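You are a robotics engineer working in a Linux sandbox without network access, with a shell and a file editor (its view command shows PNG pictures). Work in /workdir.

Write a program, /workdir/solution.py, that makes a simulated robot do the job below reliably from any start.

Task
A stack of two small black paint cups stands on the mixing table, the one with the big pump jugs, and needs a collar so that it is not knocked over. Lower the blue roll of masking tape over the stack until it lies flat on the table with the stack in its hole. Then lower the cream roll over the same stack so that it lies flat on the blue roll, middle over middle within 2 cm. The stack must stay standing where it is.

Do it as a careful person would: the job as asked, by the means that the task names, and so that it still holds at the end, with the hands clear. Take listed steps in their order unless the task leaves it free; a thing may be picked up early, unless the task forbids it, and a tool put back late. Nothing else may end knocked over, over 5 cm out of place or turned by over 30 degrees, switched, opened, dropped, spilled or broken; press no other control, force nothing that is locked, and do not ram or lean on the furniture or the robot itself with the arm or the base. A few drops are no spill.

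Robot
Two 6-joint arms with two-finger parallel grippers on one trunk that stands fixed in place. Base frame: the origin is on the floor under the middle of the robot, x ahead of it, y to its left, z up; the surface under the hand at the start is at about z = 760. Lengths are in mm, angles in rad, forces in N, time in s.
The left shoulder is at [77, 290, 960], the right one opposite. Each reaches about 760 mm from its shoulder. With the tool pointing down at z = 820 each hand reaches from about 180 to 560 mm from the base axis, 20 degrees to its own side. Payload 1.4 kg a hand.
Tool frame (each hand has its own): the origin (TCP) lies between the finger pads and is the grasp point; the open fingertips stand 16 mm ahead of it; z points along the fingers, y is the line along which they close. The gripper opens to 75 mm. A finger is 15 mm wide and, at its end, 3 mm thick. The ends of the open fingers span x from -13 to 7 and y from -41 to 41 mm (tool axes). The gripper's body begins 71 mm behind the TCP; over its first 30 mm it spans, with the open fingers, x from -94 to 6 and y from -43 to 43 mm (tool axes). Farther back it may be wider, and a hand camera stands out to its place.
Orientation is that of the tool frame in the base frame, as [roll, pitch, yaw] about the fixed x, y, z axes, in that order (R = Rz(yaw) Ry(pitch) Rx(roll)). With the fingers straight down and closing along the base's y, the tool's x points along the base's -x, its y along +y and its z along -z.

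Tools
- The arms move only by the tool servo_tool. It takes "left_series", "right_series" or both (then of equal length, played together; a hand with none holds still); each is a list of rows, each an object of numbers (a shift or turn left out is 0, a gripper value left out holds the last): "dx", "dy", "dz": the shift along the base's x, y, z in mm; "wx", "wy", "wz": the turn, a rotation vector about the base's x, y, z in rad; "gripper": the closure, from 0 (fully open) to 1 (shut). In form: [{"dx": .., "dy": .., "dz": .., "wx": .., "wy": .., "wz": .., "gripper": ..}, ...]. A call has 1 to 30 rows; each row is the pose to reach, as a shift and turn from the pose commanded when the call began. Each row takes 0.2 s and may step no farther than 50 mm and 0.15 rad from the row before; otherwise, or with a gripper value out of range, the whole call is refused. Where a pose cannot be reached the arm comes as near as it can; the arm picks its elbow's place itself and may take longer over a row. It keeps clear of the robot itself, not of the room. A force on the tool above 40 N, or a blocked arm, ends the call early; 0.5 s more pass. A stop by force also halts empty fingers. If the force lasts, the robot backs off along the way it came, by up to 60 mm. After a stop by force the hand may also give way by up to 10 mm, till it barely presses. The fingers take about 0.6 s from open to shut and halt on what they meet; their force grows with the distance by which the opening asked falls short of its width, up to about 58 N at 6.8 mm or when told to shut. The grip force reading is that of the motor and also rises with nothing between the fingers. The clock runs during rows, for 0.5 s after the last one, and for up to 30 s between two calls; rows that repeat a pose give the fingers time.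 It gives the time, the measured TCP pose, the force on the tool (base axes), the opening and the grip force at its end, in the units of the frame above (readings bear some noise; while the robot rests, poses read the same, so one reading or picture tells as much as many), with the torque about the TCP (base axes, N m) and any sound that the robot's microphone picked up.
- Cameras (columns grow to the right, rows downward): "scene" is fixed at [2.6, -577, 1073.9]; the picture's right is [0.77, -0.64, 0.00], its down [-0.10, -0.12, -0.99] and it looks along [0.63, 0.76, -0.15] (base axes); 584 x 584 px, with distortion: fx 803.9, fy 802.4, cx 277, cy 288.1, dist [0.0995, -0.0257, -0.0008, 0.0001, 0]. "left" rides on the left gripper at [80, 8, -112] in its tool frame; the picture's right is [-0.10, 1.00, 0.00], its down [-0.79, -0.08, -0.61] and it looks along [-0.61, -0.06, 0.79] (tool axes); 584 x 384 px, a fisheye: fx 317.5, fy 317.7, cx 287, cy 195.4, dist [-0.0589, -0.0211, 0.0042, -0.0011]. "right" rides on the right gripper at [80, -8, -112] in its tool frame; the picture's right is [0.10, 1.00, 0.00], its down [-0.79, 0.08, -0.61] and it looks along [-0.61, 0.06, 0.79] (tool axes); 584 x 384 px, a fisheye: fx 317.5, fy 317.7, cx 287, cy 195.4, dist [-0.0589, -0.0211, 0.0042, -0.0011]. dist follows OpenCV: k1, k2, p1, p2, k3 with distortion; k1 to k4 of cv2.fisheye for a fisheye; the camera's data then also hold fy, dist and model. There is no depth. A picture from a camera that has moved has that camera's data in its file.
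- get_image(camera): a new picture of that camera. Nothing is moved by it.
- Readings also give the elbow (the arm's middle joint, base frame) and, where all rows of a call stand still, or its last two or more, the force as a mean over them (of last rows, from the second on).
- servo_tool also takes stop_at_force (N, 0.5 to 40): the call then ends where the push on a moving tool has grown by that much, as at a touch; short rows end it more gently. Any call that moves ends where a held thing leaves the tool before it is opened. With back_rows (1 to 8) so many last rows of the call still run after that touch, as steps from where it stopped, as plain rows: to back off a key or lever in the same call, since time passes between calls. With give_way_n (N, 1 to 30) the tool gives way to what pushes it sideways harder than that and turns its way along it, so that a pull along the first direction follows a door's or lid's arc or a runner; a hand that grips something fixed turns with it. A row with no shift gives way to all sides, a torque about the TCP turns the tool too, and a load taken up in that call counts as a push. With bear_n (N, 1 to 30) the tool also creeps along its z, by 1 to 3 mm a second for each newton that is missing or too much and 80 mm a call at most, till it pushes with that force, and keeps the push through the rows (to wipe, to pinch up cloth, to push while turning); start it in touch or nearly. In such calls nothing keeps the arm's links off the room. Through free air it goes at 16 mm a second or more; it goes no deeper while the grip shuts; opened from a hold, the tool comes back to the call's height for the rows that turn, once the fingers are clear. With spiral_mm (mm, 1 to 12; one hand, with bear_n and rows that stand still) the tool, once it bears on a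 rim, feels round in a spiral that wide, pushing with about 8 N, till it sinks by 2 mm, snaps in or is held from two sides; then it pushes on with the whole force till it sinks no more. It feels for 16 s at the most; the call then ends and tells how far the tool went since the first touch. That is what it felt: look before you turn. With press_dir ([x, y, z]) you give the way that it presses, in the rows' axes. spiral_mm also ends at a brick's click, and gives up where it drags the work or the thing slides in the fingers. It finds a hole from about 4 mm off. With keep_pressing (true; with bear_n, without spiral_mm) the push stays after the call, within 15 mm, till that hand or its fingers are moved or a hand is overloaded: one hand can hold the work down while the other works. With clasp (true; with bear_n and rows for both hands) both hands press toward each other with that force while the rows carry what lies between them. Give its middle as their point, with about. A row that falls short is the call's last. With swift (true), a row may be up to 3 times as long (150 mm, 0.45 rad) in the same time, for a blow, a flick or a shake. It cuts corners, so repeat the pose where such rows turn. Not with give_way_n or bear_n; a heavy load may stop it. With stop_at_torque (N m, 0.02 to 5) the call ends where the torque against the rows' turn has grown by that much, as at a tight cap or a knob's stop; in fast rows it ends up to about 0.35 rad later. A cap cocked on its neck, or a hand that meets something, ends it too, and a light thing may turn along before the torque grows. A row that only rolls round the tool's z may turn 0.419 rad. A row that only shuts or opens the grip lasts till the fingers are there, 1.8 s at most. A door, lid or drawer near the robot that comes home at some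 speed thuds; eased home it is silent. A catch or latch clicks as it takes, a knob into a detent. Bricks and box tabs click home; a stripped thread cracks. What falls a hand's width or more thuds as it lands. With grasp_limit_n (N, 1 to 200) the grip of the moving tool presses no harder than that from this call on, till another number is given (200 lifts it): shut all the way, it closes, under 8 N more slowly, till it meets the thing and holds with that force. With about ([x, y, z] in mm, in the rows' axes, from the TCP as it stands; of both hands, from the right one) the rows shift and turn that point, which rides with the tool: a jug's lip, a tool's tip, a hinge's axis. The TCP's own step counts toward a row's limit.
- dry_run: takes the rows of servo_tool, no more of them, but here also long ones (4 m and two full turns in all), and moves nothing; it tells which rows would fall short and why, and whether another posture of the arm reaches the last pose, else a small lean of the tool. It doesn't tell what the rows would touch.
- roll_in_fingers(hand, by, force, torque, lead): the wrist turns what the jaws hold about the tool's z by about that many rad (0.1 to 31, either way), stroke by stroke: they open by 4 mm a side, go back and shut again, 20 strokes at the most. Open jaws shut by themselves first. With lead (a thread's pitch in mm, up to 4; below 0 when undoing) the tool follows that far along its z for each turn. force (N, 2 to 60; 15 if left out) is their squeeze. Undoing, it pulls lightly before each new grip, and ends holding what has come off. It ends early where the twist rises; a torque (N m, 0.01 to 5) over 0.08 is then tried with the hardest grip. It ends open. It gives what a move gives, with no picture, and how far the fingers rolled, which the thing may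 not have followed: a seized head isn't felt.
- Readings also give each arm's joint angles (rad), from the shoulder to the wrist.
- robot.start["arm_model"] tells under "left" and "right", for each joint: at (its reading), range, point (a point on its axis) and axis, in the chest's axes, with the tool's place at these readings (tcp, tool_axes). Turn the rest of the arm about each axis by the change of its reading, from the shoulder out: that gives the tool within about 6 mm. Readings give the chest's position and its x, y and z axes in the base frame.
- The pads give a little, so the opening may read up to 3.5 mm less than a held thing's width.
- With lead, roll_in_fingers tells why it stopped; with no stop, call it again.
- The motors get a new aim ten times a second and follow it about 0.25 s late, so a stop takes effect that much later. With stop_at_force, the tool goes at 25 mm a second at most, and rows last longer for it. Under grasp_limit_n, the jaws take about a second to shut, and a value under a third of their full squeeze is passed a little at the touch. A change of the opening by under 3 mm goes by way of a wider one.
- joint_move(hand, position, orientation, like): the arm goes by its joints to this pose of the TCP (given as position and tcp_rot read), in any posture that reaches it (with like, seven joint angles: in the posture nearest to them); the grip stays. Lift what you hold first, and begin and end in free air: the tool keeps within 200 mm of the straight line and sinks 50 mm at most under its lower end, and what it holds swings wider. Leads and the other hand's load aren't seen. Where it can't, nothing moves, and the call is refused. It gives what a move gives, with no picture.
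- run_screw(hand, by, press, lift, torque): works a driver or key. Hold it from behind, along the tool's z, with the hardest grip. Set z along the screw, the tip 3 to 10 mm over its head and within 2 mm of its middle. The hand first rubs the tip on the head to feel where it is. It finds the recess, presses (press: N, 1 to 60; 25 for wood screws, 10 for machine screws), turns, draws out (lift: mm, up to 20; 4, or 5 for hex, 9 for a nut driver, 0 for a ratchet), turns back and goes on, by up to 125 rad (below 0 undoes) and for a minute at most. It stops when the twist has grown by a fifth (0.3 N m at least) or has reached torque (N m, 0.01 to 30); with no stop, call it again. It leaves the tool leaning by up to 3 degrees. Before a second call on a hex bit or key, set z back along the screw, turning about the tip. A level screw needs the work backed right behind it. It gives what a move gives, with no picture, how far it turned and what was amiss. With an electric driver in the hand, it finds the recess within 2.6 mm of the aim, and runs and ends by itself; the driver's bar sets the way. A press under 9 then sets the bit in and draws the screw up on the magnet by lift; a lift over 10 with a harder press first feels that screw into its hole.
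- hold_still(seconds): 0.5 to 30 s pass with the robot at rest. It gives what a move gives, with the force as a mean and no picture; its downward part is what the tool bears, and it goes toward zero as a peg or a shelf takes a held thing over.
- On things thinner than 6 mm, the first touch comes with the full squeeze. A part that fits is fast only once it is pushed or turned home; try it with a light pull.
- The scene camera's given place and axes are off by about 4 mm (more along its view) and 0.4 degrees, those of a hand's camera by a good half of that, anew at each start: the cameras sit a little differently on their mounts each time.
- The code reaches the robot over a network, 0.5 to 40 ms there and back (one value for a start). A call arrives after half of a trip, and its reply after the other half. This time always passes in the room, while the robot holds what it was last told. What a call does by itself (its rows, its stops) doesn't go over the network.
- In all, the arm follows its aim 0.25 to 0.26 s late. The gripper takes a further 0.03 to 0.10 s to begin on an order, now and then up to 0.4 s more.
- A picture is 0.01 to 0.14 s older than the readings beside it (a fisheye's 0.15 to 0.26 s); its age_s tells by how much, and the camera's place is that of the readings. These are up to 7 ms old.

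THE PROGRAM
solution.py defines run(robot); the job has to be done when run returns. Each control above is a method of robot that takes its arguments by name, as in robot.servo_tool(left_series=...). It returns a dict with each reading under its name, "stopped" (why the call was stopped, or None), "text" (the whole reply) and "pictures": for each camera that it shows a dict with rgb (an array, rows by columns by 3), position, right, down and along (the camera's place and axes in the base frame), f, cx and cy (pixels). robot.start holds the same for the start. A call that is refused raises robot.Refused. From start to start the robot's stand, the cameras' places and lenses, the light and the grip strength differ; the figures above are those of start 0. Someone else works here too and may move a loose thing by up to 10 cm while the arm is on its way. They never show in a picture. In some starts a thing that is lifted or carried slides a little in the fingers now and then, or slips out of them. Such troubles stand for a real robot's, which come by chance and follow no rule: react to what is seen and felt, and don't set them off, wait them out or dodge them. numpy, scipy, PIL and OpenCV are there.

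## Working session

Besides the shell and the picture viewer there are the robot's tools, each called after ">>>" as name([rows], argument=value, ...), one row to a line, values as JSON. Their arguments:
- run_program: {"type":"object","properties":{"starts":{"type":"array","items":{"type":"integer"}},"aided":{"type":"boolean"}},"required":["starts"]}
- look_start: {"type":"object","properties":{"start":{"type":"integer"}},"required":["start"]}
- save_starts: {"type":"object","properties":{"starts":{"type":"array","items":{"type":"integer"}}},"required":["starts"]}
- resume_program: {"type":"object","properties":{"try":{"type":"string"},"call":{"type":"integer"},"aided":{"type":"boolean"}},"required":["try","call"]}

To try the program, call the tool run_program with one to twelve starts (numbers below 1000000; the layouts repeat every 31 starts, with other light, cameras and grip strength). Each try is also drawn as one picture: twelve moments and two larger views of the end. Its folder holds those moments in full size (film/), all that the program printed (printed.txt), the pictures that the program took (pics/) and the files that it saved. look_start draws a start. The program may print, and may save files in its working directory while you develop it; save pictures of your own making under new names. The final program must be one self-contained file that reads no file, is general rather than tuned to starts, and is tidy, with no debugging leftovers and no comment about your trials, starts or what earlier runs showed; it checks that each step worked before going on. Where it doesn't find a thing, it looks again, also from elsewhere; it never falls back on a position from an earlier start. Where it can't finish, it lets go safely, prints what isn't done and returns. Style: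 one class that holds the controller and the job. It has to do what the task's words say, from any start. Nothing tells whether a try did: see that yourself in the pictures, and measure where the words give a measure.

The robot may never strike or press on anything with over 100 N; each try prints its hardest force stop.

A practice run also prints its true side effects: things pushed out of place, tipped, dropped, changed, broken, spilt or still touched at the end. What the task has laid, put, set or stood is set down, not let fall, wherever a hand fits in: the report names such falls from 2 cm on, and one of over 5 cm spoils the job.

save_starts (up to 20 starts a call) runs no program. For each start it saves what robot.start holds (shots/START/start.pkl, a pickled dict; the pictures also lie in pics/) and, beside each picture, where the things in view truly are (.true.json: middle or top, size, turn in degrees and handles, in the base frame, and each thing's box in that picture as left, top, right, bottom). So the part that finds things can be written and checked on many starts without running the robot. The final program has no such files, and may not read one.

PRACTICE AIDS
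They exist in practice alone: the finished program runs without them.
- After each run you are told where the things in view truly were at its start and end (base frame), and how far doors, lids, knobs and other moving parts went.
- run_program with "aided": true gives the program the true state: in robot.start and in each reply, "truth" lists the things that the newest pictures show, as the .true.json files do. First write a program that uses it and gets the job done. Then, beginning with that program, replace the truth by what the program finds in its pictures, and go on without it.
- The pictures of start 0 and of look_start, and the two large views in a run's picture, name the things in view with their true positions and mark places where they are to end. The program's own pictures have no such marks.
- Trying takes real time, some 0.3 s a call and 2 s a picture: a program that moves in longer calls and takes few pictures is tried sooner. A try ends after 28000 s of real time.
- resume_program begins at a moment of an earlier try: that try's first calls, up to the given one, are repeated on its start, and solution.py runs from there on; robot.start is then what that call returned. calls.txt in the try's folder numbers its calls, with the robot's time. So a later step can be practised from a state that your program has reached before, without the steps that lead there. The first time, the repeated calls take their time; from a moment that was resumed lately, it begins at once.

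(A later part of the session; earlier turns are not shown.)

```bash
cd /workdir && cat dev/part2.py
```

```text
# --------------------------------------------------------------------------------------- job

class CollarJob:
    """Finds the things, keeps track of them, and lays the two rolls round the stack."""

    def __init__(self, robot):
        self.robot = robot
        self.reading = robot.start
        self.arms = robot.start["arm_model"]
        self.aim = {hand: self.read_pose(hand) for hand in HANDS}
        self.parked = dict.fromkeys(HANDS, False)
        self.holder = {}
        # The filter holds a correction for each camera's carrier and a pose for each thing;
        # a held roll's pose is kept in the frame of its hand.
        names = HANDS + ("scene",) + THINGS
        self.slots = {name: slice(6 * index, 6 * index + 6) for index, name in enumerate(names)}
        self.covariance = np.zeros((6 * len(names), 6 * len(names)))
        self.poses = {}
        self.reset("scene", np.eye(4), [4, 4, 6], 0.4 * DEG)
        for hand in HANDS:
            self.reset(hand, np.eye(4), [6, 6, 6], 3 * DEG)

    # ------------------------------------------------------------------------------- tracking

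    def reset(self, name, pose, shift, turn):
        slot = self.slots[name]
        self.poses[name] = pose
        self.covariance[slot, :] = self.covariance[:, slot] = 0
        self.loosen(name, shift, turn)

    def loosen(self, name, shift, turn):
        slot = self.slots[name]
        self.covariance[slot, slot] += np.diag(np.r_[np.ones(3) * shift, np.ones(3) * turn] ** 2)

    def read_pose(self, hand):
        rotation = Rotation.from_euler("xyz", self.reading[f"{hand}_tcp_rot"]).as_matrix()
        return pose_of(self.reading[f"{hand}_position"], rotation)

    def opening(self, hand):
        return self.reading[f"{hand}_grip_width"]

    def tool(self, hand):
        """Where the hand truly is."""
        return self.read_pose(hand) @ self.poses[hand]

    def place(self, name, poses=None):
        """Where a thing truly is."""
        poses = poses or self.poses
        hand = self.holder.get(name)
        return self.read_pose(hand) @ poses[hand] @ poses[name] if hand else poses[name]

    def camera(self, view, poses=None):
        return view.anchor @ (poses or self.poses)[view.name] @ view.mount

    def known(self, but=()):
        return [name for name in THINGS if name in self.poses and name not in but]

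    def changed_poses(self, change):
        return {name: nudged(pose, change[self.slots[name]]) if change[self.slots[name]].any()
                else pose for name, pose in self.poses.items()}

    def mismatch(self, view, name, seen, change):
        """How the expected pose of a thing differs from a seen one, and the slopes of that."""
        def gap(values):
            poses = self.changed_poses(values)
            relative = inv(self.camera(view, poses) @ seen) @ self.place(name, poses)
            return np.r_[relative[:3, 3], -relative[1, 2], relative[0, 2]]

        now, slopes = gap(change), np.zeros((5, len(change)))
        for part in {view.name, name, self.holder.get(name, name)}:
            for index in range(len(change))[self.slots[part]]:
                slopes[:, index] = (gap(change + 1e-4 * np.eye(len(change))[index]) - now) / 1e-4
        return now, slopes

    def fuse(self, view, name, fit):
        """Take a fit into the filter, unless it lies too far from what was expected."""
        ray = fit.pose[:3, :3].T @ fit.pose[:3, 3]
        across, depth_share, tilt = FIT_ERRORS[name]
        noise = fit.covariance + np.diag([(across + 0.001 * norm(ray)) ** 2] * 3 + [tilt ** 2] * 2)
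        noise[:3, :3] += np.outer(ray, ray) * depth_share ** 2
        change = np.zeros(len(self.covariance))
        for _ in range(3):
            gap, slopes = self.mismatch(view, name, fit.pose, change)
            surprise = slopes @ change - gap
            weight = inv(slopes @ self.covariance @ slopes.T + noise)
            gain = self.covariance @ slopes.T @ weight
            change = gain @ surprise
        if surprise @ weight @ surprise > 30:
            return False
        self.poses = self.changed_poses(change)
        self.covariance -= gain @ slopes @ self.covariance
        self.covariance = (self.covariance + self.covariance.T) / 2
        return True

    def adopt(self, view, name, fit):
        """Start a thing's track afresh from a fit."""
        before = dict(self.poses), self.covariance.copy()
        pose = self.camera(view) @ fit.pose
        if name in self.holder:
            self.reset(name, inv(self.tool(self.holder[name])) @ pose, 10, 10 * DEG)
        elif name in ROLLS and slant(pose) > 9 * DEG:
            self.reset(name, pose, [60, 60, 15], 10 * DEG)
        else:
            z, spread, tilt = (TABLE_Z + 12, 12, 1.0) if name in ROLLS else (TABLE_Z, 1, 0.2)
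            self.reset(name, pose_of([*pose[:2, 3], z]), [60, 60, spread], tilt * DEG)
        if self.fuse(view, name, fit):
            return True
        self.poses, self.covariance = before
        return False

    # -------------------------------------------------------------------------------- looking

    def take_view(self, camera):
        picture = self.robot.get_image(camera=camera)["pictures"][camera]
        view = (make_view(picture) if camera == "scene"
                else make_view(picture, self.read_pose(camera), self.opening(camera)))
        view.name = camera
        return view

    def occluders(self, view, name):
        to_camera = inv(self.camera(view))
        return {other: to_camera @ self.place(other) for other in self.known(but=[name])}

    def follow(self, view, name):
        """Fit a known thing where it is expected."""
        guess = inv(self.camera(view)) @ self.place(name)
        slopes = self.mismatch(view, name, guess, np.zeros(len(self.covariance)))[1]
        spread = np.sqrt(np.diag(slopes @ self.covariance @ slopes.T))
        doubt = 2 * spread + [1.5, 1.5, 1.5, 1 * DEG, 1 * DEG]
        doubt[:2] = doubt[:2].max()
        fit = fit_thing(view, name, guess, self.occluders(view, name), doubt)
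        return fit if fit and fit.support > LEAST_SUPPORT[name] - 0.07 else None

    def search(self, view, name):
        """Fit a thing wherever in the work area the picture suggests it."""
        camera, others = self.camera(view), self.occluders(view, name)
        heights = TABLE_Z + np.array([-12, 10, 32] if name in ROLLS else [-15, 0, 15])
        doubt = np.array([10, 10, 8, 4 * DEG, 4 * DEG])
        fits = [fit_thing(view, name, inv(camera) @ pose_of(place), others, doubt)
                for place in likely_places(view, camera, name, WORK_AREA, heights, 5)]
        return best_fit(fits, name)

    def search_hand(self, view, roll):
        """Fit a held roll that may have slid or swung between the fingers."""
        tool, others = inv(view.mount), self.occluders(view, roll)
        doubt = np.array([5, 5, 5, 5 * DEG, 5 * DEG])
        guesses = [tool @ pose_of([0, 0, slide + 12]) @ nudged(np.eye(4), np.r_[0, 0, 0, 0, swing, 0])
                   @ pose_of([0, 0, -12]) @ self.poses[roll]
                   for slide in (0, 7) for swing in np.arange(-36, 37, 9) * DEG]
        return best_fit([fit_thing(view, roll, guess, others, doubt) for guess in guesses], roll)

    def look(self, camera, wanted=()):
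        """Take a picture and return the things seen in it; wanted ones are also searched for."""
        view, seen = self.take_view(camera), set()
        for name in self.known():
            self.loosen(name, *((0.5, 0.5 * DEG) if name in self.holder else (0.2, 0.02 * DEG)))
        for name in sorted(self.known(), key=lambda name: name not in self.holder):
            fit = self.follow(view, name)
            if fit and self.fuse(view, name, fit):
                seen.add(name)
            elif self.holder.get(name) == camera:
                fit = self.search_hand(view, name)
                if fit and self.adopt(view, name, fit):
                    seen.add(name)
        for name in THINGS:
            if name in wanted and name not in seen and name not in self.holder:
                fit = self.search(view, name)
                if fit and (name in self.poses and self.fuse(view, name, fit)
                            or self.adopt(view, name, fit)):
                    seen.add(name)
        return seen

    def survey(self, needed):
        """Look with all cameras, then from other places; returns what is still missing."""
        self.park(HANDS)
        missing = set(needed) | {"pot"}
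        for camera in ("scene",) + HANDS:
            missing -= self.look(camera, missing)
        missing.discard("pot")
        for lookout, hand in itertools.product(LOOKOUTS, HANDS):
            if missing:
                self.travel(hand, lookout_pose(hand, *lookout))
                missing -= self.look(hand, missing)
                self.park([hand])
        return missing

    # --------------------------------------------------------------------------------- moving

    def servo(self, moves, opening=None, pace=22.0):
        """Shift and turn the aims of the hands smoothly; False where that was cut short."""
        count = max(max(norm(move[:3]) / pace, norm(move[3:]) / 0.06) for move in moves.values())
        count = int(np.clip(np.ceil(count), 2, 28))
        shares = np.r_[(1 - np.cos(np.pi * np.arange(1, count + 1) / count)) / 2, 1]
        extra = {} if opening is None else {"gripper": 1 - opening / 75}
        keys = ("dx", "dy", "dz", "wx", "wy", "wz")
        series = {f"{hand}_series": [dict(zip(keys, map(float, share * move)), **extra)
                                     for share in shares] for hand, move in moves.items()}
        before = {hand: self.read_pose(hand) for hand in HANDS}
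        self.reading = self.robot.servo_tool(**series)
        done = not self.reading["stopped"] and "out of reach" not in self.reading["text"]
        for hand, move in moves.items():
            turn = Rotation.from_rotvec(move[3:]).as_matrix()
            aim = pose_of(self.aim[hand][:3, 3] + move[:3], turn @ self.aim[hand][:3, :3])
            self.aim[hand] = aim if done else self.read_pose(hand)
            self.parked[hand] = False
            went = difference(before[hand], self.read_pose(hand))
            way, swing = norm(went[:3]), norm(went[3:])
            self.loosen(hand, min(0.4 + 0.02 * way + 3 * swing, 5),
                        min(0.12 + 0.004 * way + 1.5 * swing, 1.5) * DEG)
        return done

    def travel(self, hand, target, opening=None, pace=22.0):
        """Aim the hand at a true pose; friction leaves it a few mm off."""
        move = difference(self.aim[hand], target @ inv(self.poses[hand]))
        return self.servo({hand: move}, opening, pace)

    def step(self, hand, gap, down):
        """Go down by so much and close most of the rest of a gap; friction forbids all of it."""
        move = gap * [0.7, 0.7, 0, 0.5, 0.5, 0.5]
        move[2] = -down
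        return self.servo({hand: move}, pace=4.0)

    def set_opening(self, hand, opening):
        rows = [{"gripper": 1 - opening / 75}] * 4
        self.reading = self.robot.servo_tool(**{f"{hand}_series": rows})

    def rise(self, hand, height):
        """Go straight up till the TCP is at that height."""
        start = self.tool(hand)
        for _ in range(4):
            gap = difference(self.tool(hand), shifted(start, (height - start[2, 3]) * UP))
            if gap[2] < 3:
                return True
            if not self.servo({hand: gap * [0.7, 0.7, 1, 0, 0, 0]}, pace=10.0):
                break
        return False

    def park(self, hands):
        """Take empty hands to their own sides, from where they overlook the table."""
        moves = {}
        for hand in hands:
            if not self.parked[hand]:
                self.rise(hand, TABLE_Z + 130)
                moves[hand] = difference(self.aim[hand], lookout_pose(hand, *PARKING))
        if moves:
            self.parked.update(dict.fromkeys(moves, self.servo(moves, GRIP_OPENING)))

    # ------------------------------------------------------------------------------- planning

    def bearing(self, hand, pose):
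        """The direction from the arm's first joint to a pose."""
        x, y = pose[:2, 3] - self.arms[hand]["point"][0][:2]
        return np.arctan2(y, x)

    def reach_left(self, hand, tool):
        """How much farther the arm could stretch with the hand at a true pose."""
        base, shoulder, _, elbow, wrist = np.array(self.arms[hand]["point"][:5])
        tool = shifted(tool @ inv(self.poses[hand]), -np.array(self.reading["chest position"]))
        centre = transform(tool, np.array([-44.0, 0.0, -166.5]))
        outward = unit(centre[:2] - base[:2])
        span = np.array([norm(centre[:2] - base[:2]) - norm(shoulder[:2] - base[:2]),
                         centre[2] - shoulder[2]])
        span -= 74 * unit(np.array([tool[:2, 2] @ outward, tool[2, 2]]))
        return norm(elbow - shoulder) + norm(wrist - elbow) - norm(span)

    def clearance(self, tool, but):
        """The least gap between a hand at a true pose and the table or the things on it."""
        centres, radii = transform(tool, HAND_BALLS[:, :3]), HAND_BALLS[:, 3]
        gaps = [centres[HAND_BALLS[:, 2] < 0, 2] - radii[HAND_BALLS[:, 2] < 0] - TABLE_Z]
        for name in self.known(but):
            place, (radius, height) = self.place(name)[:3, 3], BULK[name]
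            beside = norm(centres[:, :2] - place[:2], axis=1) - radius
            gaps.append(np.maximum(beside, centres[:, 2] - place[2] - height) - radii)
        return np.concatenate(gaps).min()

    def rate(self, hand, roll_pose, swing, side, lean, but, lift):
        """A way to hold a roll at a pose, with its cost in reach, room and comfort."""
        heading = self.bearing(hand, roll_pose) + swing
        tool = grip_pose(roll_pose, heading, side, lean)
        reach = min(self.reach_left(hand, shifted(tool, height * UP)) for height in (0, lift))
        room = self.clearance(tool, but)
        cost = (max(40 - reach, 0) ** 2 / 200 + max(22 - room, 0) ** 2 / 30
                + (swing / (25 * DEG)) ** 2 + ((lean - 30 * DEG) / (6 * DEG)) ** 2)
        return SimpleNamespace(hand=hand, heading=heading, side=side, lean=lean,
                               cost=cost if reach > 4 and room > 2 else np.inf)

    def plan_placing(self, roll, grip):
        options = [self.rate(grip.hand, self.seat(roll), swing * DEG, grip.side, grip.lean,
                             ROLLS + ("stack",), 75) for swing in range(-40, 41, 10)]
        return min(options, key=lambda option: option.cost)

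    def plan_grip(self, roll):
        """The best hand, side, heading and lean for taking a roll to the stack."""
        options = []
        for hand, side, lean in itertools.product(HANDS, (1, -1), np.arange(24, 46, 3) * DEG):
            grip = min((self.rate(hand, self.place(roll), swing * DEG, side, lean, [roll], 55)
                        for swing in range(-60, 61, 10)), key=lambda option: option.cost)
            if np.isfinite(grip.cost):
                grip.cost += self.plan_placing(roll, grip).cost / 2
                options.append(grip)
        return min((grip for grip in options if np.isfinite(grip.cost)),
                   key=lambda grip: grip.cost, default=None)

    def seat(self, roll):
        """The pose in which a roll lies at its height, centred on the stack."""
        return pose_of(self.place("stack")[:3, 3] + ROLLS.index(roll) * ROLL_HEIGHT * UP)

    def carrying_pose(self, roll, grip, position):
        """The true tool pose that holds the roll level at a position."""
        held = self.poses[roll]
        axes = tool_axes(grip.heading, grip.lean)
        axes = Rotation.align_vectors([UP], [axes @ held[:3, 2]])[0].as_matrix() @ axes
        return pose_of(position - axes @ held[:3, 3], axes)

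    # ------------------------------------------------------------------------------- handling

    def holding(self, hand):
        return 10 < self.opening(hand) < 28

    def pick(self, roll):
        """Take a roll by its wall; returns the grip, or None."""
        grip = self.plan_grip(roll)
        if not grip:
            print(f"No hand can reach the {roll} roll where it lies.")
            return None
        hand, planned = grip.hand, self.place(roll)

        def goal():
            return grip_pose(self.place(roll), grip.heading, grip.side, grip.lean)

        def still_there():
            return roll in self.look(hand, [roll]) and apart(self.place(roll), planned) < 25

        for offset in ([-70, 0, 100], [0, 0, 45]):
            target = shifted(goal(), level_axes(grip.heading) @ offset)
            if not self.travel(hand, target, GRIP_OPENING) or not still_there():
                return None
        for _ in range(12):
            gap = difference(self.tool(hand), goal())
            lined_up = norm(gap[:2]) < 4
            if lined_up and -gap[2] < 2:
                break
            down = np.clip(-gap[2] - (0 if lined_up else GRIP_DEPTH + 8), 0, 18)
            if not self.step(hand, gap, down) or not still_there():
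                return None
        else:
            return None
        self.set_opening(hand, 0)
        if not self.holding(hand):
            self.set_opening(hand, GRIP_OPENING)
            return None
        self.reset(roll, inv(self.tool(hand)) @ self.place(roll), 3, 3 * DEG)
        self.holder[roll] = hand
        return grip

    def in_hand(self, roll, wanted=()):
        """Check by feel and sight that the roll is still held; returns what was seen."""
        hand = self.holder[roll]
        return self.look(hand, wanted) if self.holding(hand) else set()

    def lift(self, roll):
        """Raise the held roll till it clears the stack."""
        hand = self.holder[roll]
        self.rise(hand, self.tool(hand)[2, 3] + CARRY_Z - self.place(roll)[2, 3])
        return roll in self.in_hand(roll)

    def carry(self, roll, grip, position):
        """Take the held roll to a position at carrying height."""
        target = self.carrying_pose(roll, grip, np.r_[position[:2], CARRY_Z + SAG])
        return self.travel(grip.hand, target, pace=15.0)

    def lower(self, roll, grip, seat):
        """Lower the held roll in steps till it bears on something; True if that is its seat."""
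        hand, was_sinking, surplus = grip.hand, False, 0.0
        for _ in range(25):
            gap = difference(self.tool(hand), self.carrying_pose(roll, grip, seat()))
            height = -gap[2]
            ahead, aside, _ = abs(gap[:3] @ level_axes(grip.heading))
            if height < 3:
                gap *= 0
            lined_up = height < 3 or height > CARRY_Z - seat()[2] - 8 or ahead < 4.5 and aside < 2.8
            down = np.clip(height + 2, 3, 9) if lined_up else 0
            before = self.read_pose(hand)[2, 3]
            if not self.step(hand, gap, down):
                return False
            sunk = before - self.read_pose(hand)[2, 3]
            surplus = max(down - sunk, 0) + (surplus if height < 3 else 0)
            if was_sinking and lined_up and sunk < 0.3 * down:
                self.servo({hand: np.r_[surplus * UP, 0, 0, 0]})
                return height - sunk < 7
            was_sinking = lined_up
            if roll not in self.in_hand(roll):
                return False
        return False

    def let_go(self, roll):
        """Ease the fingers off a roll and draw them straight up out of it."""
        hand, pose = self.holder[roll], self.place(roll)
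        del self.holder[roll]
        self.reset(roll, pose, 4, 3 * DEG)
        if self.holding(hand):
            self.set_opening(hand, self.opening(hand) + 5)
        self.rise(hand, self.tool(hand)[2, 3] + 25)
        self.rise(hand, TABLE_Z + 110)
        self.look(hand)

    def lay_over_stack(self, roll, grip):
        """Carry the held roll to the stack and lower it to its seat."""
        if not self.lift(roll):
            return False
        grip = self.plan_placing(roll, grip)
        outward = grip.side * level_axes(grip.heading)[:, 1]

        def seat():
            return self.seat(roll)[:3, 3] + FINGER_ROOM[roll] * outward

        for aside in (85, 45, 0):
            if not self.carry(roll, grip, seat() + aside * outward):
                return False
            if roll not in self.in_hand(roll, ["stack"] if aside else []):
                return False
        return self.lower(roll, grip, seat)

    def seated(self, roll):
        """Whether a roll was last seen lying flat at its height with the stack in its hole."""
        pose, seat = self.place(roll), self.seat(roll)
        return (slant(pose) < 5 * DEG and abs(pose[2, 3] - seat[2, 3]) < 9
                and apart(pose, seat) < 14 and apart(pose, self.place("blue")) < 18)

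    def run(self):
        for _ in range(10):
            missing = self.survey(ROLLS + ("stack",))
            if missing:
                print("Not done: not found:", missing)
                return
            roll = next((roll for roll in ROLLS if not self.seated(roll)), None)
            if not roll:
                print("Done.")
                return
            grip = self.pick(roll)
            if not grip:
                print("pick failed")
                continue
            if not self.lay_over_stack(roll, grip):
                print("lay failed")
                if self.holding(grip.hand):
                    return
            self.let_go(roll)


def run(robot):
    CollarJob(robot).run()
```

```bash
cd /workdir && cat dev/tail.py dev/data.py dev/t6.py dev/t2.py dev/truthlog.py
```

```text
# ===== development logging (not part of the final program) =====
import pickle as _pk, traceback as _tb
_LOG=[]; _FITS=[]; _OUT=[]
_print=print
def print(*a):
    _OUT.append('!! '+' '.join(map(str,a))); _print(*a)
def _f(v,n=1): return '['+' '.join(f'{x:.{n}f}' for x in v)+']'
class _Proxy:
    def __init__(s,r): s._r=r; s.start=r.start; s.Refused=r.Refused; s.n=0; s.last=None; _LOG.append(dict(kind='start',reply={k:v for k,v in r.start.items() if k!='pictures'}))
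    def __getattr__(s,name):
        fn=getattr(s._r,name)
        def call(**kw):
            rep=fn(**kw); s.n+=1; s.last=rep
            _LOG.append(dict(kind=name,n=s.n,kw=kw,reply=rep))
            if name!='get_image':
                for h in HANDS:
                    if h+'_series' in kw:
                        row=kw[h+'_series'][-1]
                        _OUT.append(f"{s.n:3d} t{rep['t']} {h[0]} d{_f([row.get(k,0) for k in('dx','dy','dz')])} -> {rep[h+'_position']} w{rep[h+'_grip_width']} F{_f(rep[h+'_wrist_force'],0)} {rep['stopped'] or ''}"+''.join(' | '+l for l in rep['text'].split('\n') if 'reach' in l or 'sound' in l or 'heard' in l))
            return rep
        return call
_fit0=fit_thing
def fit_thing(view,name,guess,others,doubt):
    f=_fit0(view,name,guess,others,doubt)
    _FITS.append(dict(name=name,guess=guess,others=others,doubt=doubt,fit=None if f is None else dict(vars(f))))
    return f
class _Dbg(CollarJob):
    def take_view(s,c):
        s._v=super().take_view(c); s._e=_LOG[-1]; s._e.update(camera=c,anchor=s._v.anchor,opening=s._v.opening); return s._v
    def look(s,camera,*a,**k):
        _FITS.clear(); seen=super().look(camera,*a,**k)
        e=s._e; e.update(fits=list(_FITS),seen=seen,places={n:s.place(n) for n in s.known()},cam=s.camera(s._v),tools={h:s.tool(h) for h in HANDS},holder=dict(s.holder),poses=dict(s.poses))
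        txt=[]
        for n in s.known():
            fs=[f['fit'] for f in _FITS if f['name']==n and f['fit']]
            b=max(fs,key=lambda f:f['support']) if fs else None
            if n=='pot' and n not in seen: continue
            txt.append(f"{n[0].upper() if n in seen else n[0]}{'*' if n in s.holder else ''}{_f(s.place(n)[:3,3]) if n!='pot' else ''}"+(f"{slant(s.place(n))/DEG:.1f}d" if n in ROLLS else '')+(f"({b['support']:.2f}/{b['share']:.2f})" if b else ''))
        _OUT.append(f"{e['n']:3d} LOOK {camera} "+' '.join(txt))
        return seen
    def plan_grip(s,*a,**k):
        g=super().plan_grip(*a,**k)
        if g: _OUT.append(f"PLAN {a[0]} {g.hand} side {g.side} head {g.heading/DEG:.0f} lean {g.lean/DEG:.0f} cost {g.cost:.1f}")
        return g
def run(robot):
    try: _Dbg(_Proxy(robot)).run()
    except Exception: print(_tb.format_exc())
    finally:
        _pk.dump(_LOG,open('log.pkl','wb')); open('trace.txt','w').write('\n'.join(_OUT)+'\n')
"""dataset of pictures with best-known true camera pose"""
import sys,glob,json,pickle; sys.path.insert(0,'dev')
from job import *
def rd_pose(d,c): return pose_of(d[c+'_position'],Rotation.from_euler('xyz',d[c+'_tcp_rot']).as_matrix())
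def split(t,prev):
    out=dict(prev)
    cups=sorted([x for x in t if 'olive' in x['name']],key=lambda x:x['centre'][2])
    for x in cups: out['low' if x['centre'][2]<783 else 'top']=(np.array(x['centre']),x['tilt'])
    for x in t:
        if x['name']=='brush pot': out['pot']=(np.array(x['centre']),x['tilt'])
    return out
def items():
    for s in range(40):
        d=pickle.load(open(f'shots/{s}/start.pkl','rb')); t=[]
        for f in glob.glob(f'shots/{s}/**/*.true.json',recursive=True):
            j=json.load(open(f)); t+=j if isinstance(j,list) else j['things']
        T=split(t,{}); x,y=T['top'][0][:2]
        lay={(440,-100):((590,-10),(620,110),(615,-165)),(390,-150):((540,-60),(570,60),(565,-215)),(390,-100):((540,-10),(570,110),(565,-165))}[(round(x),round(y))]
        T.update(blue=(np.r_[lay[0],788.4],0),cream=(np.r_[lay[1],788.4],0),pot=(np.r_[lay[2],815],0),low=(np.r_[x,y,771],0))
        for c in ('scene','left','right'):
            yield dict(tag=f's{s}{c[0]}',camera=c,picture=d['pictures'][c],anchor=None if c=='scene' else rd_pose(d,c),opening=None if c=='scene' else 75,T=T,holder={},hands={h:(rd_pose(d,h),75) for h in HANDS},cam=None)
    for run,last in [('006_start2',50),('007_start0',999),('007_start1',58),('007_start2',999),('007_start3',999),('007_start4',999),('007_start5',4)]+[(r,999) for r in sys.argv[1:]]:
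        L=pickle.load(open(f'runs/{run}/log.pkl','rb')); rd=L[0]['reply']; T=split(rd['truth'],{})
        rs=sorted([x for x in rd['truth'] if x['name']=='masking tape'],key=lambda x:x['centre'][1]); T['blue'],T['cream']=[(np.array(x['centre']),0) for x in rs]
        for e in L[1:]:
            if e['n']>last: break
            if e['kind']!='get_image': rd=e['reply']; continue
            if 'places' not in e: continue
            T=split(e['reply']['truth'],T)
            rs=[x for x in e['reply']['truth'] if x['name']=='masking tape']
            for x in rs:
                k=min(ROLLS,key=lambda k:norm(np.array(x['centre'])-(e['places'][k][:3,3]+[0,0,12] if k in e['places'] else T[k][0]))); T[k]=(np.array(x['centre']),x['tilt'])
            if T['top'][1]>3 or T['low'][1]>3 or T['blue'][1]>4:
                if run in('007_start3','007_start4'): break
                continue
            c=e['camera']
            yield dict(tag=f"{run[1:3]}{run[-1]}.{e['n']}{c[0]}",camera=c,picture=e['reply']['pictures'][c],anchor=None if c=='scene' else e['anchor'],opening=e['opening'],T=dict(T),holder=e['holder'],hands={h:(e['tools'][h],rd[h+'_grip_width']) for h in HANDS},cam=e['cam'])
def true_pose(T,k):
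    if k=='stack': return pose_of([*T['top'][0][:2],760])
    if k=='pot': return pose_of([*T['pot'][0][:2],760])
    p=T[k][0]-[0,0,12.4]
    for z in (760,776,784.8):
        if abs(p[2]-z)<.9: p[2]=z
    return pose_of(p)
class Fake:
    start=pickle.load(open('shots/0/start.pkl','rb'))
if __name__=='__main__':
    out=[]
    for it in items():
        v=make_view(it['picture'],it['anchor'],it['opening']); v.name=it['camera']
        J=CollarJob(Fake()); 
        if it['cam'] is not None: J.poses[v.name]=inv(v.anchor)@it['cam']@inv(v.mount)
        for k in THINGS: J.reset(k,true_pose(it['T'],k),{'stack':1.5,'pot':.5}.get(k,.35),(2 if k in it['holder'] else .1)*DEG)
        got=[]
        for k in ('blue','cream','stack'):
            C=J.camera(v); oth=J.occluders(v,k); P=J.place(k)[:3,3]
            gs=[P]+likely_places(v,C,k,((P[0]-45,P[0]+45),(P[1]-45,P[1]+45)),P[2]+np.array([-15,0,15]),3)
            fs=[fit_thing(v,k,inv(C)@pose_of(g),oth,np.array([8,8,8,3*DEG,3*DEG])) for g in gs]
            fs=[f for f in fs if f and f.support>.66 and f.share>(.5 if k=='stack' else .3)]
            if fs:
                f=max(fs,key=lambda f:f.support)
                if k=='stack':   # bearing only
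                    FIT_ERRORS['stack']=(1.5,.2,20*DEG)
                if J.fuse(v,k,f): got.append(k)
        it['cam']=J.camera(v); it['got']=got; out.append(it)
    pickle.dump(out,open('dev/data.pkl','wb')); print(len(out),sum(len(i['got'])==3 for i in out),sum(len(i['got'])==2 for i in out))
import sys; sys.path.insert(0,'dev')
from t2 import *
def crop(v,pose,half,size=400,gamma=.6):
    c=project(v.picture,transform(pose,np.array([0,0,25.]))); half=int(half*v.picture['f']/norm(pose[:3,3]+pose[:3,2]*25))
    k=size/(2*half); M=np.array([[k,0,size/2-k*c[0]],[0,k,size/2-k*c[1]]])
    im=cv2.warpAffine((255*(v.picture['rgb'][...,::-1]/255.)**gamma).astype(np.uint8),M,(size,size),flags=cv2.INTER_CUBIC)
    return im[::-1,::-1].copy() if v.opening is not None else im
def view_of(e):
    c=e['camera']; v=make_view(e['reply']['pictures'][c],*(() if c=='scene' else (e['anchor'],e['opening']))); v.name=c; return v
if __name__=='__main__':
    L=pickle.load(open(sys.argv[1]+'/log.pkl','rb')); name=sys.argv[2]; ims=[]
    for n in map(int,sys.argv[3].split(',')):
        e=[e for e in L if e.get('n')==n][0]; v=view_of(e)
        fs=[f for f in e['fits'] if f['name']==name and f['fit']]
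        f=max(fs,key=lambda f:f['fit']['support']) if fs else None
        pose=f['fit']['pose'] if f else inv(e['cam'])@e['places'][name]
        ims+=[crop(v,pose,50 if name=='stack' else 80),draw(v,name,pose,f['others'] if f else {})]
        cv2.putText(ims[-1],str(n),(5,25),0,.8,(0,255,255),2)
    cv2.imwrite('dev/show.png',mont(ims,4,1))
import part1
from part1 import *
import pickle,json,collections
from vis0 import truth
from mont import mont
def rd_pose(d,c): return pose_of(d[c+'_position'],Rotation.from_euler('xyz',d[c+'_tcp_rot']).as_matrix())
def draw(v,name,pose,others={},half=None,size=400):
    c=project(v.picture,transform(pose,np.array([0,0,20.]))); half=half or int((50 if name=='stack' else 75)*v.picture['f']/norm(pose[:3,3]))
    k=size/(2*half); M=np.array([[k,0,size/2-k*c[0]],[0,k,size/2-k*c[1]]])
    im=cv2.warpAffine((255*(v.picture['rgb'][...,::-1]/255.)**.7).astype(np.uint8),M,(size,size),flags=cv2.INTER_CUBIC)
    for e in visible_edges(v,name,pose,others)[0]:
        px=project(v.picture,transform(pose,e[0])); t,n,w=match_edge(v,pose,e,2.)
        ok=(w>.25)&(norm(t-px,axis=1)<max(.9,.7*v.picture['f']/norm(pose[:3,3])))
        for u,o in zip(px,ok): cv2.circle(im,tuple(np.round(M@np.r_[u,1]).astype(int)),2,(0,255,0) if o else (0,0,255),-1)
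    return im[::-1,::-1].copy() if v.opening is not None else im
if __name__=='__main__':
    L=pickle.load(open('runs/004_start2/log.pkl','rb')); B={k:c for k,c,n in truth(L[0][1]['truth'])}
    E={k:x for c,k,q,t,R,x,sd in pickle.load(open('dev/err.pkl','rb'))}; ims=[]
    for k,(tag,r) in enumerate(L):
        if 't' in r: rd=r
        if k in (2,6,8,20,22,30,44,46):
            c,p=list(r['pictures'].items())[0]; v=make_view(p,rd_pose(rd,c),rd[c+'_grip_width']); C=v.anchor@v.mount
            fs=[fit_thing(v,'stack',inv(C)@pose_of(q),{},np.array([10,10,8,3*DEG,3*DEG])) for q in likely_places(v,C,'stack',((300,480),(-190,-10)),(745,760,775),4)]
            fs=[f for f in fs if f]
            if not fs: print(k,'none'); continue
            f=max(fs,key=lambda f:f.support); print(k,round(f.support,2),round(f.share,2),np.round((C@f.pose)[:3,3]-B['stack'],1),np.sqrt(np.diag(f.covariance)).round(2))
            ims.append(draw(v,'stack',f.pose))
    cv2.imwrite('dev/show.png',mont(ims,4,1))
import pickle,sys,numpy as np
np.set_printoptions(precision=1,suppress=True,linewidth=200)
L=pickle.load(open(sys.argv[1]+'/log.pkl','rb'))
lo,hi=(int(sys.argv[2]),int(sys.argv[3])) if len(sys.argv)>2 else (0,9999)
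prev=None
for e in L[1:]:
    if e['kind']!='get_image' or not lo<=e['n']<=hi: continue
    t=e['reply'].get('truth') or []
    rolls=[(x['centre'],x['tilt']) for x in t if x['name']=='masking tape']
    cups=[(x['centre'],x['tilt']) for x in t if 'olive' in x['name']]
    f=lambda l:' '.join(f"({c[0]:.0f},{c[1]:.0f},{c[2]:.0f}{'' if not k else ' t'+str(k)})" for c,k in l)
    est=' '.join(f"{n[0].upper() if n in e['seen'] else n[0]}({p[0,3]:.1f},{p[1,3]:.1f},{p[2,3]+(12.4 if n in('blue','cream') else 0):.1f})" for n,p in e.get('places',{}).items() if n!='pot')
    print(e['n'],e['camera'][0],'T rolls',f(rolls),'cups',f(cups),'| E',est)
```

```bash
cd /workdir && cat dev/mont.py && ls runs/007_start0 runs/007_start0/film && sed -n 1,140p runs/007_start0/trace.txt | cut -c1-190
```

```text
import pickle,numpy as np,cv2,sys
def mont(ims,cols,scale=1.0):
    ims=[cv2.resize(i,None,fx=scale,fy=scale,interpolation=cv2.INTER_AREA) for i in ims]
    h=max(i.shape[0] for i in ims);w=max(i.shape[1] for i in ims)
    rows=(len(ims)+cols-1)//cols
    o=np.zeros((rows*h,cols*w,3),np.uint8)
    for k,i in enumerate(ims):
        o[k//cols*h:k//cols*h+i.shape[0],k%cols*w:k%cols*w+i.shape[1]]=i
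    return o
if __name__=='__main__':
    for cam,sc in(('scene',0.55),('right',0.66)):
        ims=[]
        for s in range(20):
            d=pickle.load(open(f'shots/{s}/start.pkl','rb'))
            im=d['pictures'][cam]['rgb'][:,:,::-1].copy()
            cv2.putText(im,str(s),(10,40),0,1.2,(0,255,0),2)
            ims.append(im)
        cv2.imwrite(f'dev/m_{cam}.png',mont(ims,5 if cam=='scene' else 4,sc))
runs/007_start0:
calls.txt
film
film.png
log.pkl
pics
printed.txt
solution.py
trace.txt

runs/007_start0/film:
00_0s.png
01_9s.png
02_21s.png
03_31s.png
04_42s.png
05_53s.png
06_71s.png
07_84s.png
08_97s.png
09_109s.png
10_122s.png
11_123s.png
  1 t3.6 l d[-23.1 158.9 -25.2] -> [280.9, 300.5, 941.2] w46.0 F[2 1 1] 
  1 t3.6 r d[-21.7 -157.7 -25.5] -> [280.2, -300.0, 940.6] w46.0 F[2 1 1] 
  2 LOOK scene B[595.1 -13.8 777.7]0.1d(0.80/1.00) S[447.3 -100.6 760.0](0.88/1.00) P(0.70/1.00)
  3 LOOK left B[600.7 -16.0 773.4]0.3d(0.76/0.72) C[603.6 125.2 786.5]0.9d(0.63/0.62) S[446.0 -108.9 759.9](0.95/1.00)
  4 LOOK right B[602.4 -11.2 773.6]0.4d(0.80/0.69) c[604.1 130.1 786.9]0.8d S[447.5 -104.3 759.7](0.94/0.77) P(0.90/0.45)
PLAN blue right side 1 head 58 lean 30 cost 5.0
  5 t13.6 r d[240.6 255.7 -45.3] -> [521.7, -46.8, 898.1] w46.0 F[-4 -3 -1] 
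  6 LOOK right B[599.0 -11.5 774.5]0.3d(0.94/0.98) c[603.2 128.4 787.2]0.8d(0.34/0.75) s[445.2 -104.7 759.8] P(0.85/0.35)
  7 t15.4 r d[30.8 61.2 -44.5] -> [553.2, 16.2, 856.4] w46.0 F[-7 -5 -0] 
  8 LOOK right B[598.8 -11.3 774.7]0.3d(0.93/0.89) c[603.3 128.4 787.4]0.8d(0.36/0.63) s[445.2 -104.5 759.8]
  9 t17.3 r d[-1.6 0.7 -18.0] -> [551.4, 16.8, 839.1] w46.0 F[2 -0 1] 
 10 LOOK right B[598.8 -11.3 774.7]0.3d(0.94/0.94) c[603.4 128.4 787.4]0.8d(0.36/0.54) s[445.1 -104.4 759.8]
 11 t19.2 r d[-0.5 0.4 -18.0] -> [551.4, 18.0, 822.8] w46.0 F[0 -1 1] 
 12 LOOK right B[598.8 -11.2 774.7]0.3d(0.93/0.92) c[603.4 128.4 787.4]0.8d(0.11/0.46) s[445.1 -104.4 759.8]
 13 t21.0 r d[-0.5 -0.3 -15.3] -> [550.8, 18.0, 807.1] w46.0 F[-2 -2 2] 
 14 LOOK right B[598.7 -11.3 774.7]0.3d(0.96/0.87) c[603.3 128.3 787.3]0.8d(0.22/0.25) s[445.1 -104.4 759.8]
 15 t22.8 r d[0.0 0.0 0.0] -> [551.5, 18.6, 807.3] w18.2 F[-4 -3 1] 
 16 t24.7 r d[0.0 0.0 55.3] -> [543.7, 13.9, 837.4] w18.2 F[-2 -2 -3] 
 17 t26.0 r d[5.6 3.4 25.3] -> [552.1, 18.8, 879.6] w18.2 F[-8 -4 -1] 
 18 LOOK right B*[599.6 -11.8 846.9]1.0d(0.89/0.84) c[603.3 128.3 787.3]0.8d(0.03/0.47) s[445.1 -104.4 759.8]
 19 t29.4 r d[-175.5 4.7 -11.9] -> [376.8, 23.8, 858.1] w18.2 F[3 3 -2] 
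 20 LOOK right B*[404.5 -28.6 827.5]2.4d(0.83/0.83) c[603.8 129.1 787.5]0.8d(0.32/0.20) S[445.6 -103.5 759.8](0.94/0.59) P(0.74/0.89)
 21 t31.2 r d[16.3 -33.1 -1.6] -> [391.8, -8.5, 858.2] w18.2 F[1 2 -1] 
 22 LOOK right B*[415.5 -59.8 829.5]1.2d(0.82/0.84) C[614.5 119.9 782.1]0.6d(0.63/0.23) S[444.8 -102.9 759.9](0.79/0.49) P(0.61/1.00)
 23 t33.2 r d[23.7 -40.2 -2.7] -> [414.5, -48.4, 855.4] w18.2 F[2 4 -2] 
 24 LOOK right B*[436.6 -97.2 827.7]1.6d(0.82/0.85) C[619.0 115.6 779.9]0.6d(0.76/0.39) s[444.0 -101.5 759.8](0.53/0.43) P(0.69/0.61)
 25 t35.0 r d[3.5 -0.6 -9.0] -> [419.2, -47.6, 853.6] w18.2 F[0 2 0] 
 26 LOOK right B*[441.1 -93.9 824.4]0.5d(0.76/0.83) C[619.1 115.0 778.8]0.5d(0.57/0.42) S[443.9 -101.2 759.9](0.61/0.44) P(0.63/0.61)
 27 t36.8 r d[0.3 -2.6 -9.0] -> [420.4, -50.5, 847.2] w18.2 F[0 1 2] 
 28 LOOK right B*[442.6 -95.6 818.4]0.2d(0.82/0.84) C[619.1 114.8 778.3]0.5d(0.69/0.40) S[443.8 -100.8 759.8](0.71/0.45) P(0.73/0.57)
 29 t38.5 r d[-0.7 -1.0 -9.0] -> [420.2, -51.0, 838.4] w18.2 F[-0 1 1] 
 30 LOOK right B*[442.3 -95.7 809.4]0.3d(0.84/0.84) C[619.1 114.8 778.1]0.5d(0.88/0.34) S[443.8 -100.6 759.8](0.83/0.36) P(0.74/0.58)
 31 t40.3 r d[-0.4 -0.6 -9.0] -> [419.4, -52.2, 829.0] w18.2 F[-1 1 1] 
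 32 LOOK right B*[442.3 -96.9 800.8]0.2d(0.77/0.76) C[619.4 114.3 777.7]0.6d(0.98/0.33) S[443.5 -100.8 759.7](0.97/0.34) P(0.79/0.58)
 33 t42.2 r d[-0.6 0.0 -9.0] -> [419.2, -52.2, 820.9] w18.2 F[-0 0 2] 
 34 LOOK right B*[441.8 -96.8 792.4]0.2d(0.80/0.75) C[619.4 114.3 777.5]0.6d(0.97/0.32) S[443.6 -100.7 759.8](0.84/0.37) P(0.93/0.56)
 35 t44.0 r d[-0.3 0.0 -9.0] -> [419.1, -52.1, 811.5] w18.2 F[0 -0 0] 
 36 LOOK right B*[441.0 -96.8 782.7]0.1d(0.82/0.76) C[619.2 114.6 778.1]0.6d(0.93/0.16) S[444.0 -100.4 759.8](0.72/0.51) P(0.81/0.59)
 37 t45.7 r d[0.5 0.3 -9.0] -> [418.8, -51.7, 802.1] w18.2 F[-0 0 0] 
 38 LOOK right B*[440.7 -96.6 773.4]0.2d(0.77/0.63) c[619.2 114.6 778.0]0.6d S[443.9 -100.3 759.8](0.71/0.51) P(0.74/0.67)
 39 t47.4 r d[0.7 0.2 -9.0] -> [419.9, -52.0, 793.0] w18.2 F[-0 0 0] 
 40 LOOK right B*[442.0 -96.6 764.2]0.0d(0.87/0.57) c[619.4 114.5 777.6]0.6d S[443.9 -100.4 759.8](0.82/0.55) P(0.67/0.68)
 41 t49.0 r d[-0.1 0.2 -6.5] -> [422.0, -50.3, 790.7] w18.2 F[-2 -1 4] 
 42 LOOK right B*[444.5 -94.5 762.0]0.6d(0.87/0.58) c[619.5 114.4 777.4]0.7d S[443.8 -100.4 759.8](0.81/0.53) P(0.67/0.68)
 43 t50.4 r d[-0.0 -0.0 -4.3] -> [421.9, -50.1, 790.5] w18.2 F[-2 0 6] 
 44 t51.5 r d[0.0 0.0 8.3] -> [422.0, -50.1, 791.0] w18.2 F[-1 -1 1] 
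 45 t53.1 r d[0.0 0.0 0.0] -> [421.9, -50.2, 790.9] w22.8 F[-2 -1 0] 
 46 t54.4 r d[0.0 0.0 25.0] -> [419.4, -52.7, 807.2] w22.8 F[-1 -0 -1] 
 47 t55.5 r d[1.8 1.8 8.6] -> [420.3, -51.0, 814.7] w22.8 F[0 0 -4] 
 48 t57.4 r d[0.0 0.0 57.0] -> [421.1, -51.0, 871.4] w22.8 F[1 1 -2] 
 49 LOOK right B[444.8 -93.9 761.9]0.4d(0.79/0.67) C[618.9 113.9 777.5]0.6d(0.78/0.46) s[443.6 -100.6 759.8](0.51/0.74) P(0.72/1.00)
 50 t59.2 r d[0.0 0.0 20.2] -> [421.6, -50.2, 891.6] w22.8 F[-0 1 -2] 
 51 t62.7 r d[-143.7 -250.3 40.4] -> [282.7, -300.6, 940.7] w46.2 F[-1 1 1] 
 52 LOOK scene B[445.8 -94.3 760.7]0.3d(0.80/0.76) c[618.6 114.2 777.2]0.6d(0.38/1.00) s[443.1 -100.3 759.7](0.36/0.70) P(0.68/1.00)
 53 LOOK left B[446.1 -94.1 759.7]0.2d(0.91/0.77) C[619.3 113.8 777.6]0.6d(0.70/0.63) S[442.4 -101.0 760.3](0.68/0.70)
 54 LOOK right B[446.1 -94.1 759.6]0.3d(0.84/0.78) c[619.4 113.7 777.9]0.6d s[442.4 -101.0 760.3](0.51/0.52) P(0.90/0.52)
PLAN cream left side -1 head -38 lean 33 cost 1.2
 55 t70.9 l d[252.8 -180.8 -38.6] -> [532.6, 120.6, 904.5] w46.0 F[-5 2 -1] 
 56 LOOK left B[446.1 -94.2 759.5]0.2d(0.95/0.77) C[620.2 113.1 777.8]0.5d(0.77/1.00) s[442.4 -101.1 760.2](0.54/0.88) P(0.85/0.69)
 57 t73.1 l d[58.5 -46.7 -53.1] -> [592.1, 73.5, 853.8] w46.0 F[0 -0 1] 
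 58 LOOK left B[445.8 -94.0 759.3]0.1d(0.97/0.43) C[621.0 112.7 777.6]0.5d(0.81/0.91) S[443.1 -101.5 760.3](0.59/0.39) P(0.73/0.74)
 59 t75.3 l d[-0.8 -2.6 -18.0] -> [592.4, 70.6, 839.0] w46.0 F[-0 1 3] 
 60 LOOK left B[445.7 -94.0 759.1]0.1d(0.95/0.43) C[621.1 112.8 777.7]0.5d(0.74/0.91) S[443.3 -101.7 760.4](0.60/0.36) P(0.90/0.55)
 61 t77.4 l d[-0.9 -0.6 -18.0] -> [592.4, 69.5, 822.2] w46.0 F[-1 1 2] 
 62 LOOK left B[445.6 -94.0 759.0]0.1d(0.98/0.42) C[621.2 112.8 777.7]0.5d(0.67/0.93) S[443.4 -101.7 760.4](0.72/0.33) P(0.91/0.48)
 63 t79.6 l d[-1.0 0.1 -17.6] -> [591.5, 69.3, 803.2] w46.0 F[1 -0 2] 
 64 LOOK left B[445.5 -94.1 759.0]0.1d(0.98/0.44) C[621.3 112.8 777.8]0.5d(0.66/0.88) S[443.6 -101.8 760.3](0.74/0.33) P(0.89/0.42)
 65 t81.8 l d[0.0 0.0 0.0] -> [591.1, 69.4, 801.0] w17.7 F[1 -0 2] 
 66 t83.7 l d[0.0 0.0 52.2] -> [582.9, 72.9, 829.4] w17.7 F[6 -2 -3] 
 67 t85.0 l d[5.7 -2.5 23.6] -> [590.4, 69.6, 863.5] w17.7 F[-6 3 -3] 
 68 LOOK left B[445.4 -93.9 759.0]0.1d(0.97/0.44) C*[621.4 113.0 840.7]2.3d(0.86/0.82) S[443.7 -101.9 760.4](0.64/0.44) P(0.71/0.98)
 69 t91.2 l d[-251.7 -267.7 -12.8] -> [341.2, -199.0, 857.3] w17.7 F[1 0 -1] 
 70 LOOK left B[445.5 -93.2 759.5]0.2d(0.71/0.37) C*[378.8 -160.2 827.5]1.4d(0.87/0.80) S[443.4 -103.9 759.9](0.68/0.44)
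 71 t93.0 l d[27.7 25.3 6.6] -> [366.5, -171.8, 850.8] w17.7 F[3 -7 -1] 
 72 LOOK left B[445.7 -93.5 759.8]0.3d(0.86/0.46) C*[403.0 -135.2 821.6]2.2d(0.87/0.81) S[443.1 -103.4 759.6](0.66/0.35) P(0.47/0.65)
 73 t94.9 l d[33.1 34.5 0.0] -> [398.7, -137.8, 851.2] w17.7 F[3 -6 -2] 
 74 LOOK left B[445.7 -93.5 759.9]0.2d(0.92/0.39) C*[434.2 -101.6 821.6]2.3d(0.82/0.83) s[443.1 -103.4 759.6] P(0.59/0.50)
 75 t96.5 l d[4.2 -2.2 0.0] -> [401.7, -140.3, 851.8] w17.7 F[1 -2 -2] 
 76 LOOK left B[445.8 -93.7 759.9]0.3d(0.94/0.41) C*[437.6 -105.2 822.3]1.1d(0.81/0.83) S[443.1 -103.3 759.6](0.67/0.19)
 77 t98.2 l d[2.1 0.1 -9.0] -> [404.3, -141.1, 846.7] w17.7 F[2 -3 -1] 
 78 LOOK left B[445.7 -93.8 759.9]0.3d(0.89/0.42) C*[440.5 -106.5 817.1]0.2d(0.81/0.81) S[443.2 -103.2 759.6](0.69/0.19) P(0.56/0.45)
 79 t100.0 l d[0.4 0.8 -9.0] -> [405.8, -141.1, 842.9] w17.7 F[0 -2 -1] 
 80 LOOK left B[445.8 -94.0 760.1]0.3d(0.91/0.40) C*[442.3 -106.8 813.5]0.6d(0.84/0.82) S[443.1 -103.2 759.5](0.69/0.20) P(0.62/0.40)
 81 t101.7 l d[-0.9 0.9 -9.0] -> [405.3, -141.1, 838.2] w17.7 F[-3 3 -0] 
 82 LOOK left B[445.7 -94.0 759.9]0.3d(0.90/0.38) C*[441.9 -106.7 808.6]0.8d(0.85/0.82) S[443.2 -103.1 759.7](0.68/0.30) P(0.67/0.34)
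 83 t103.5 l d[-0.5 0.9 -9.0] -> [404.8, -140.4, 829.9] w17.7 F[-2 2 0] 
 84 LOOK left B[445.7 -94.0 759.8]0.3d(0.92/0.33) C*[441.3 -105.7 800.0]0.4d(0.83/0.75) S[443.2 -103.1 759.8](0.87/0.27) P(0.89/0.20)
 85 t105.2 l d[-0.0 0.2 -9.0] -> [404.8, -140.0, 822.8] w17.7 F[1 0 2] 
 86 LOOK left B[445.7 -93.9 759.8]0.3d(0.89/0.25) C*[441.3 -105.2 793.1]0.3d(0.91/0.73) S[443.2 -103.2 759.8](0.70/0.32) P(0.88/0.21)
 87 t106.9 l d[-0.1 -0.2 -9.0] -> [405.3, -141.0, 815.2] w17.7 F[-0 -1 3] 
 88 LOOK left B[445.8 -93.9 759.9]0.3d(0.83/0.30) C*[442.0 -106.0 785.8]0.3d(0.91/0.73) S[443.1 -103.2 759.8](0.65/0.41) P(0.92/0.21)
 89 t108.5 l d[-0.0 0.0 -3.0] -> [405.3, -141.8, 814.7] w17.7 F[-4 6 3] 
 90 t109.7 l d[0.0 0.0 3.9] -> [405.9, -141.7, 815.3] w17.7 F[-3 2 2] 
 91 t111.0 l d[0.0 0.0 0.0] -> [406.2, -141.6, 815.3] w22.7 F[-1 1 0] 
 92 t112.3 l d[0.0 0.0 25.0] -> [403.9, -138.1, 823.6] w22.7 F[-0 1 -3] 
 93 t113.4 l d[1.7 -2.5 16.5] -> [406.8, -141.3, 841.0] w22.7 F[-0 0 -2] 
 94 t114.9 l d[0.0 0.0 35.3] -> [407.8, -142.1, 875.7] w22.7 F[-0 0 -2] 
 95 LOOK left b[445.9 -94.4 760.0]0.3d C[442.4 -105.8 785.9]0.8d(0.96/0.79) s[443.2 -103.7 759.8](0.53/0.57) P(0.76/0.98)
 96 t116.6 l d[0.0 0.0 20.5] -> [407.5, -141.8, 896.2] w22.7 F[0 -0 -2] 
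 97 t121.7 l d[-130.3 443.1 31.5] -> [280.6, 300.8, 939.7] w45.7 F[1 -1 -0] 
 98 LOOK scene B[445.3 -94.2 759.7]0.3d(0.85/0.33) C[443.0 -107.2 784.5]0.4d(0.90/0.93) S[441.8 -103.0 759.6](0.58/0.38) P(0.67/1.00)
 99 LOOK left b[445.3 -94.2 759.7]0.3d(0.40/0.65) c[443.0 -107.2 784.5]0.4d(0.24/0.63) s[441.8 -103.0 759.6](0.55/0.45)
100 LOOK right B[445.3 -94.0 759.9]0.3d(0.82/0.31) C[442.6 -107.4 784.6]0.4d(0.80/0.75) s[442.0 -102.9 759.6](0.44/0.29) P(0.92/0.48)
!! Done.
```

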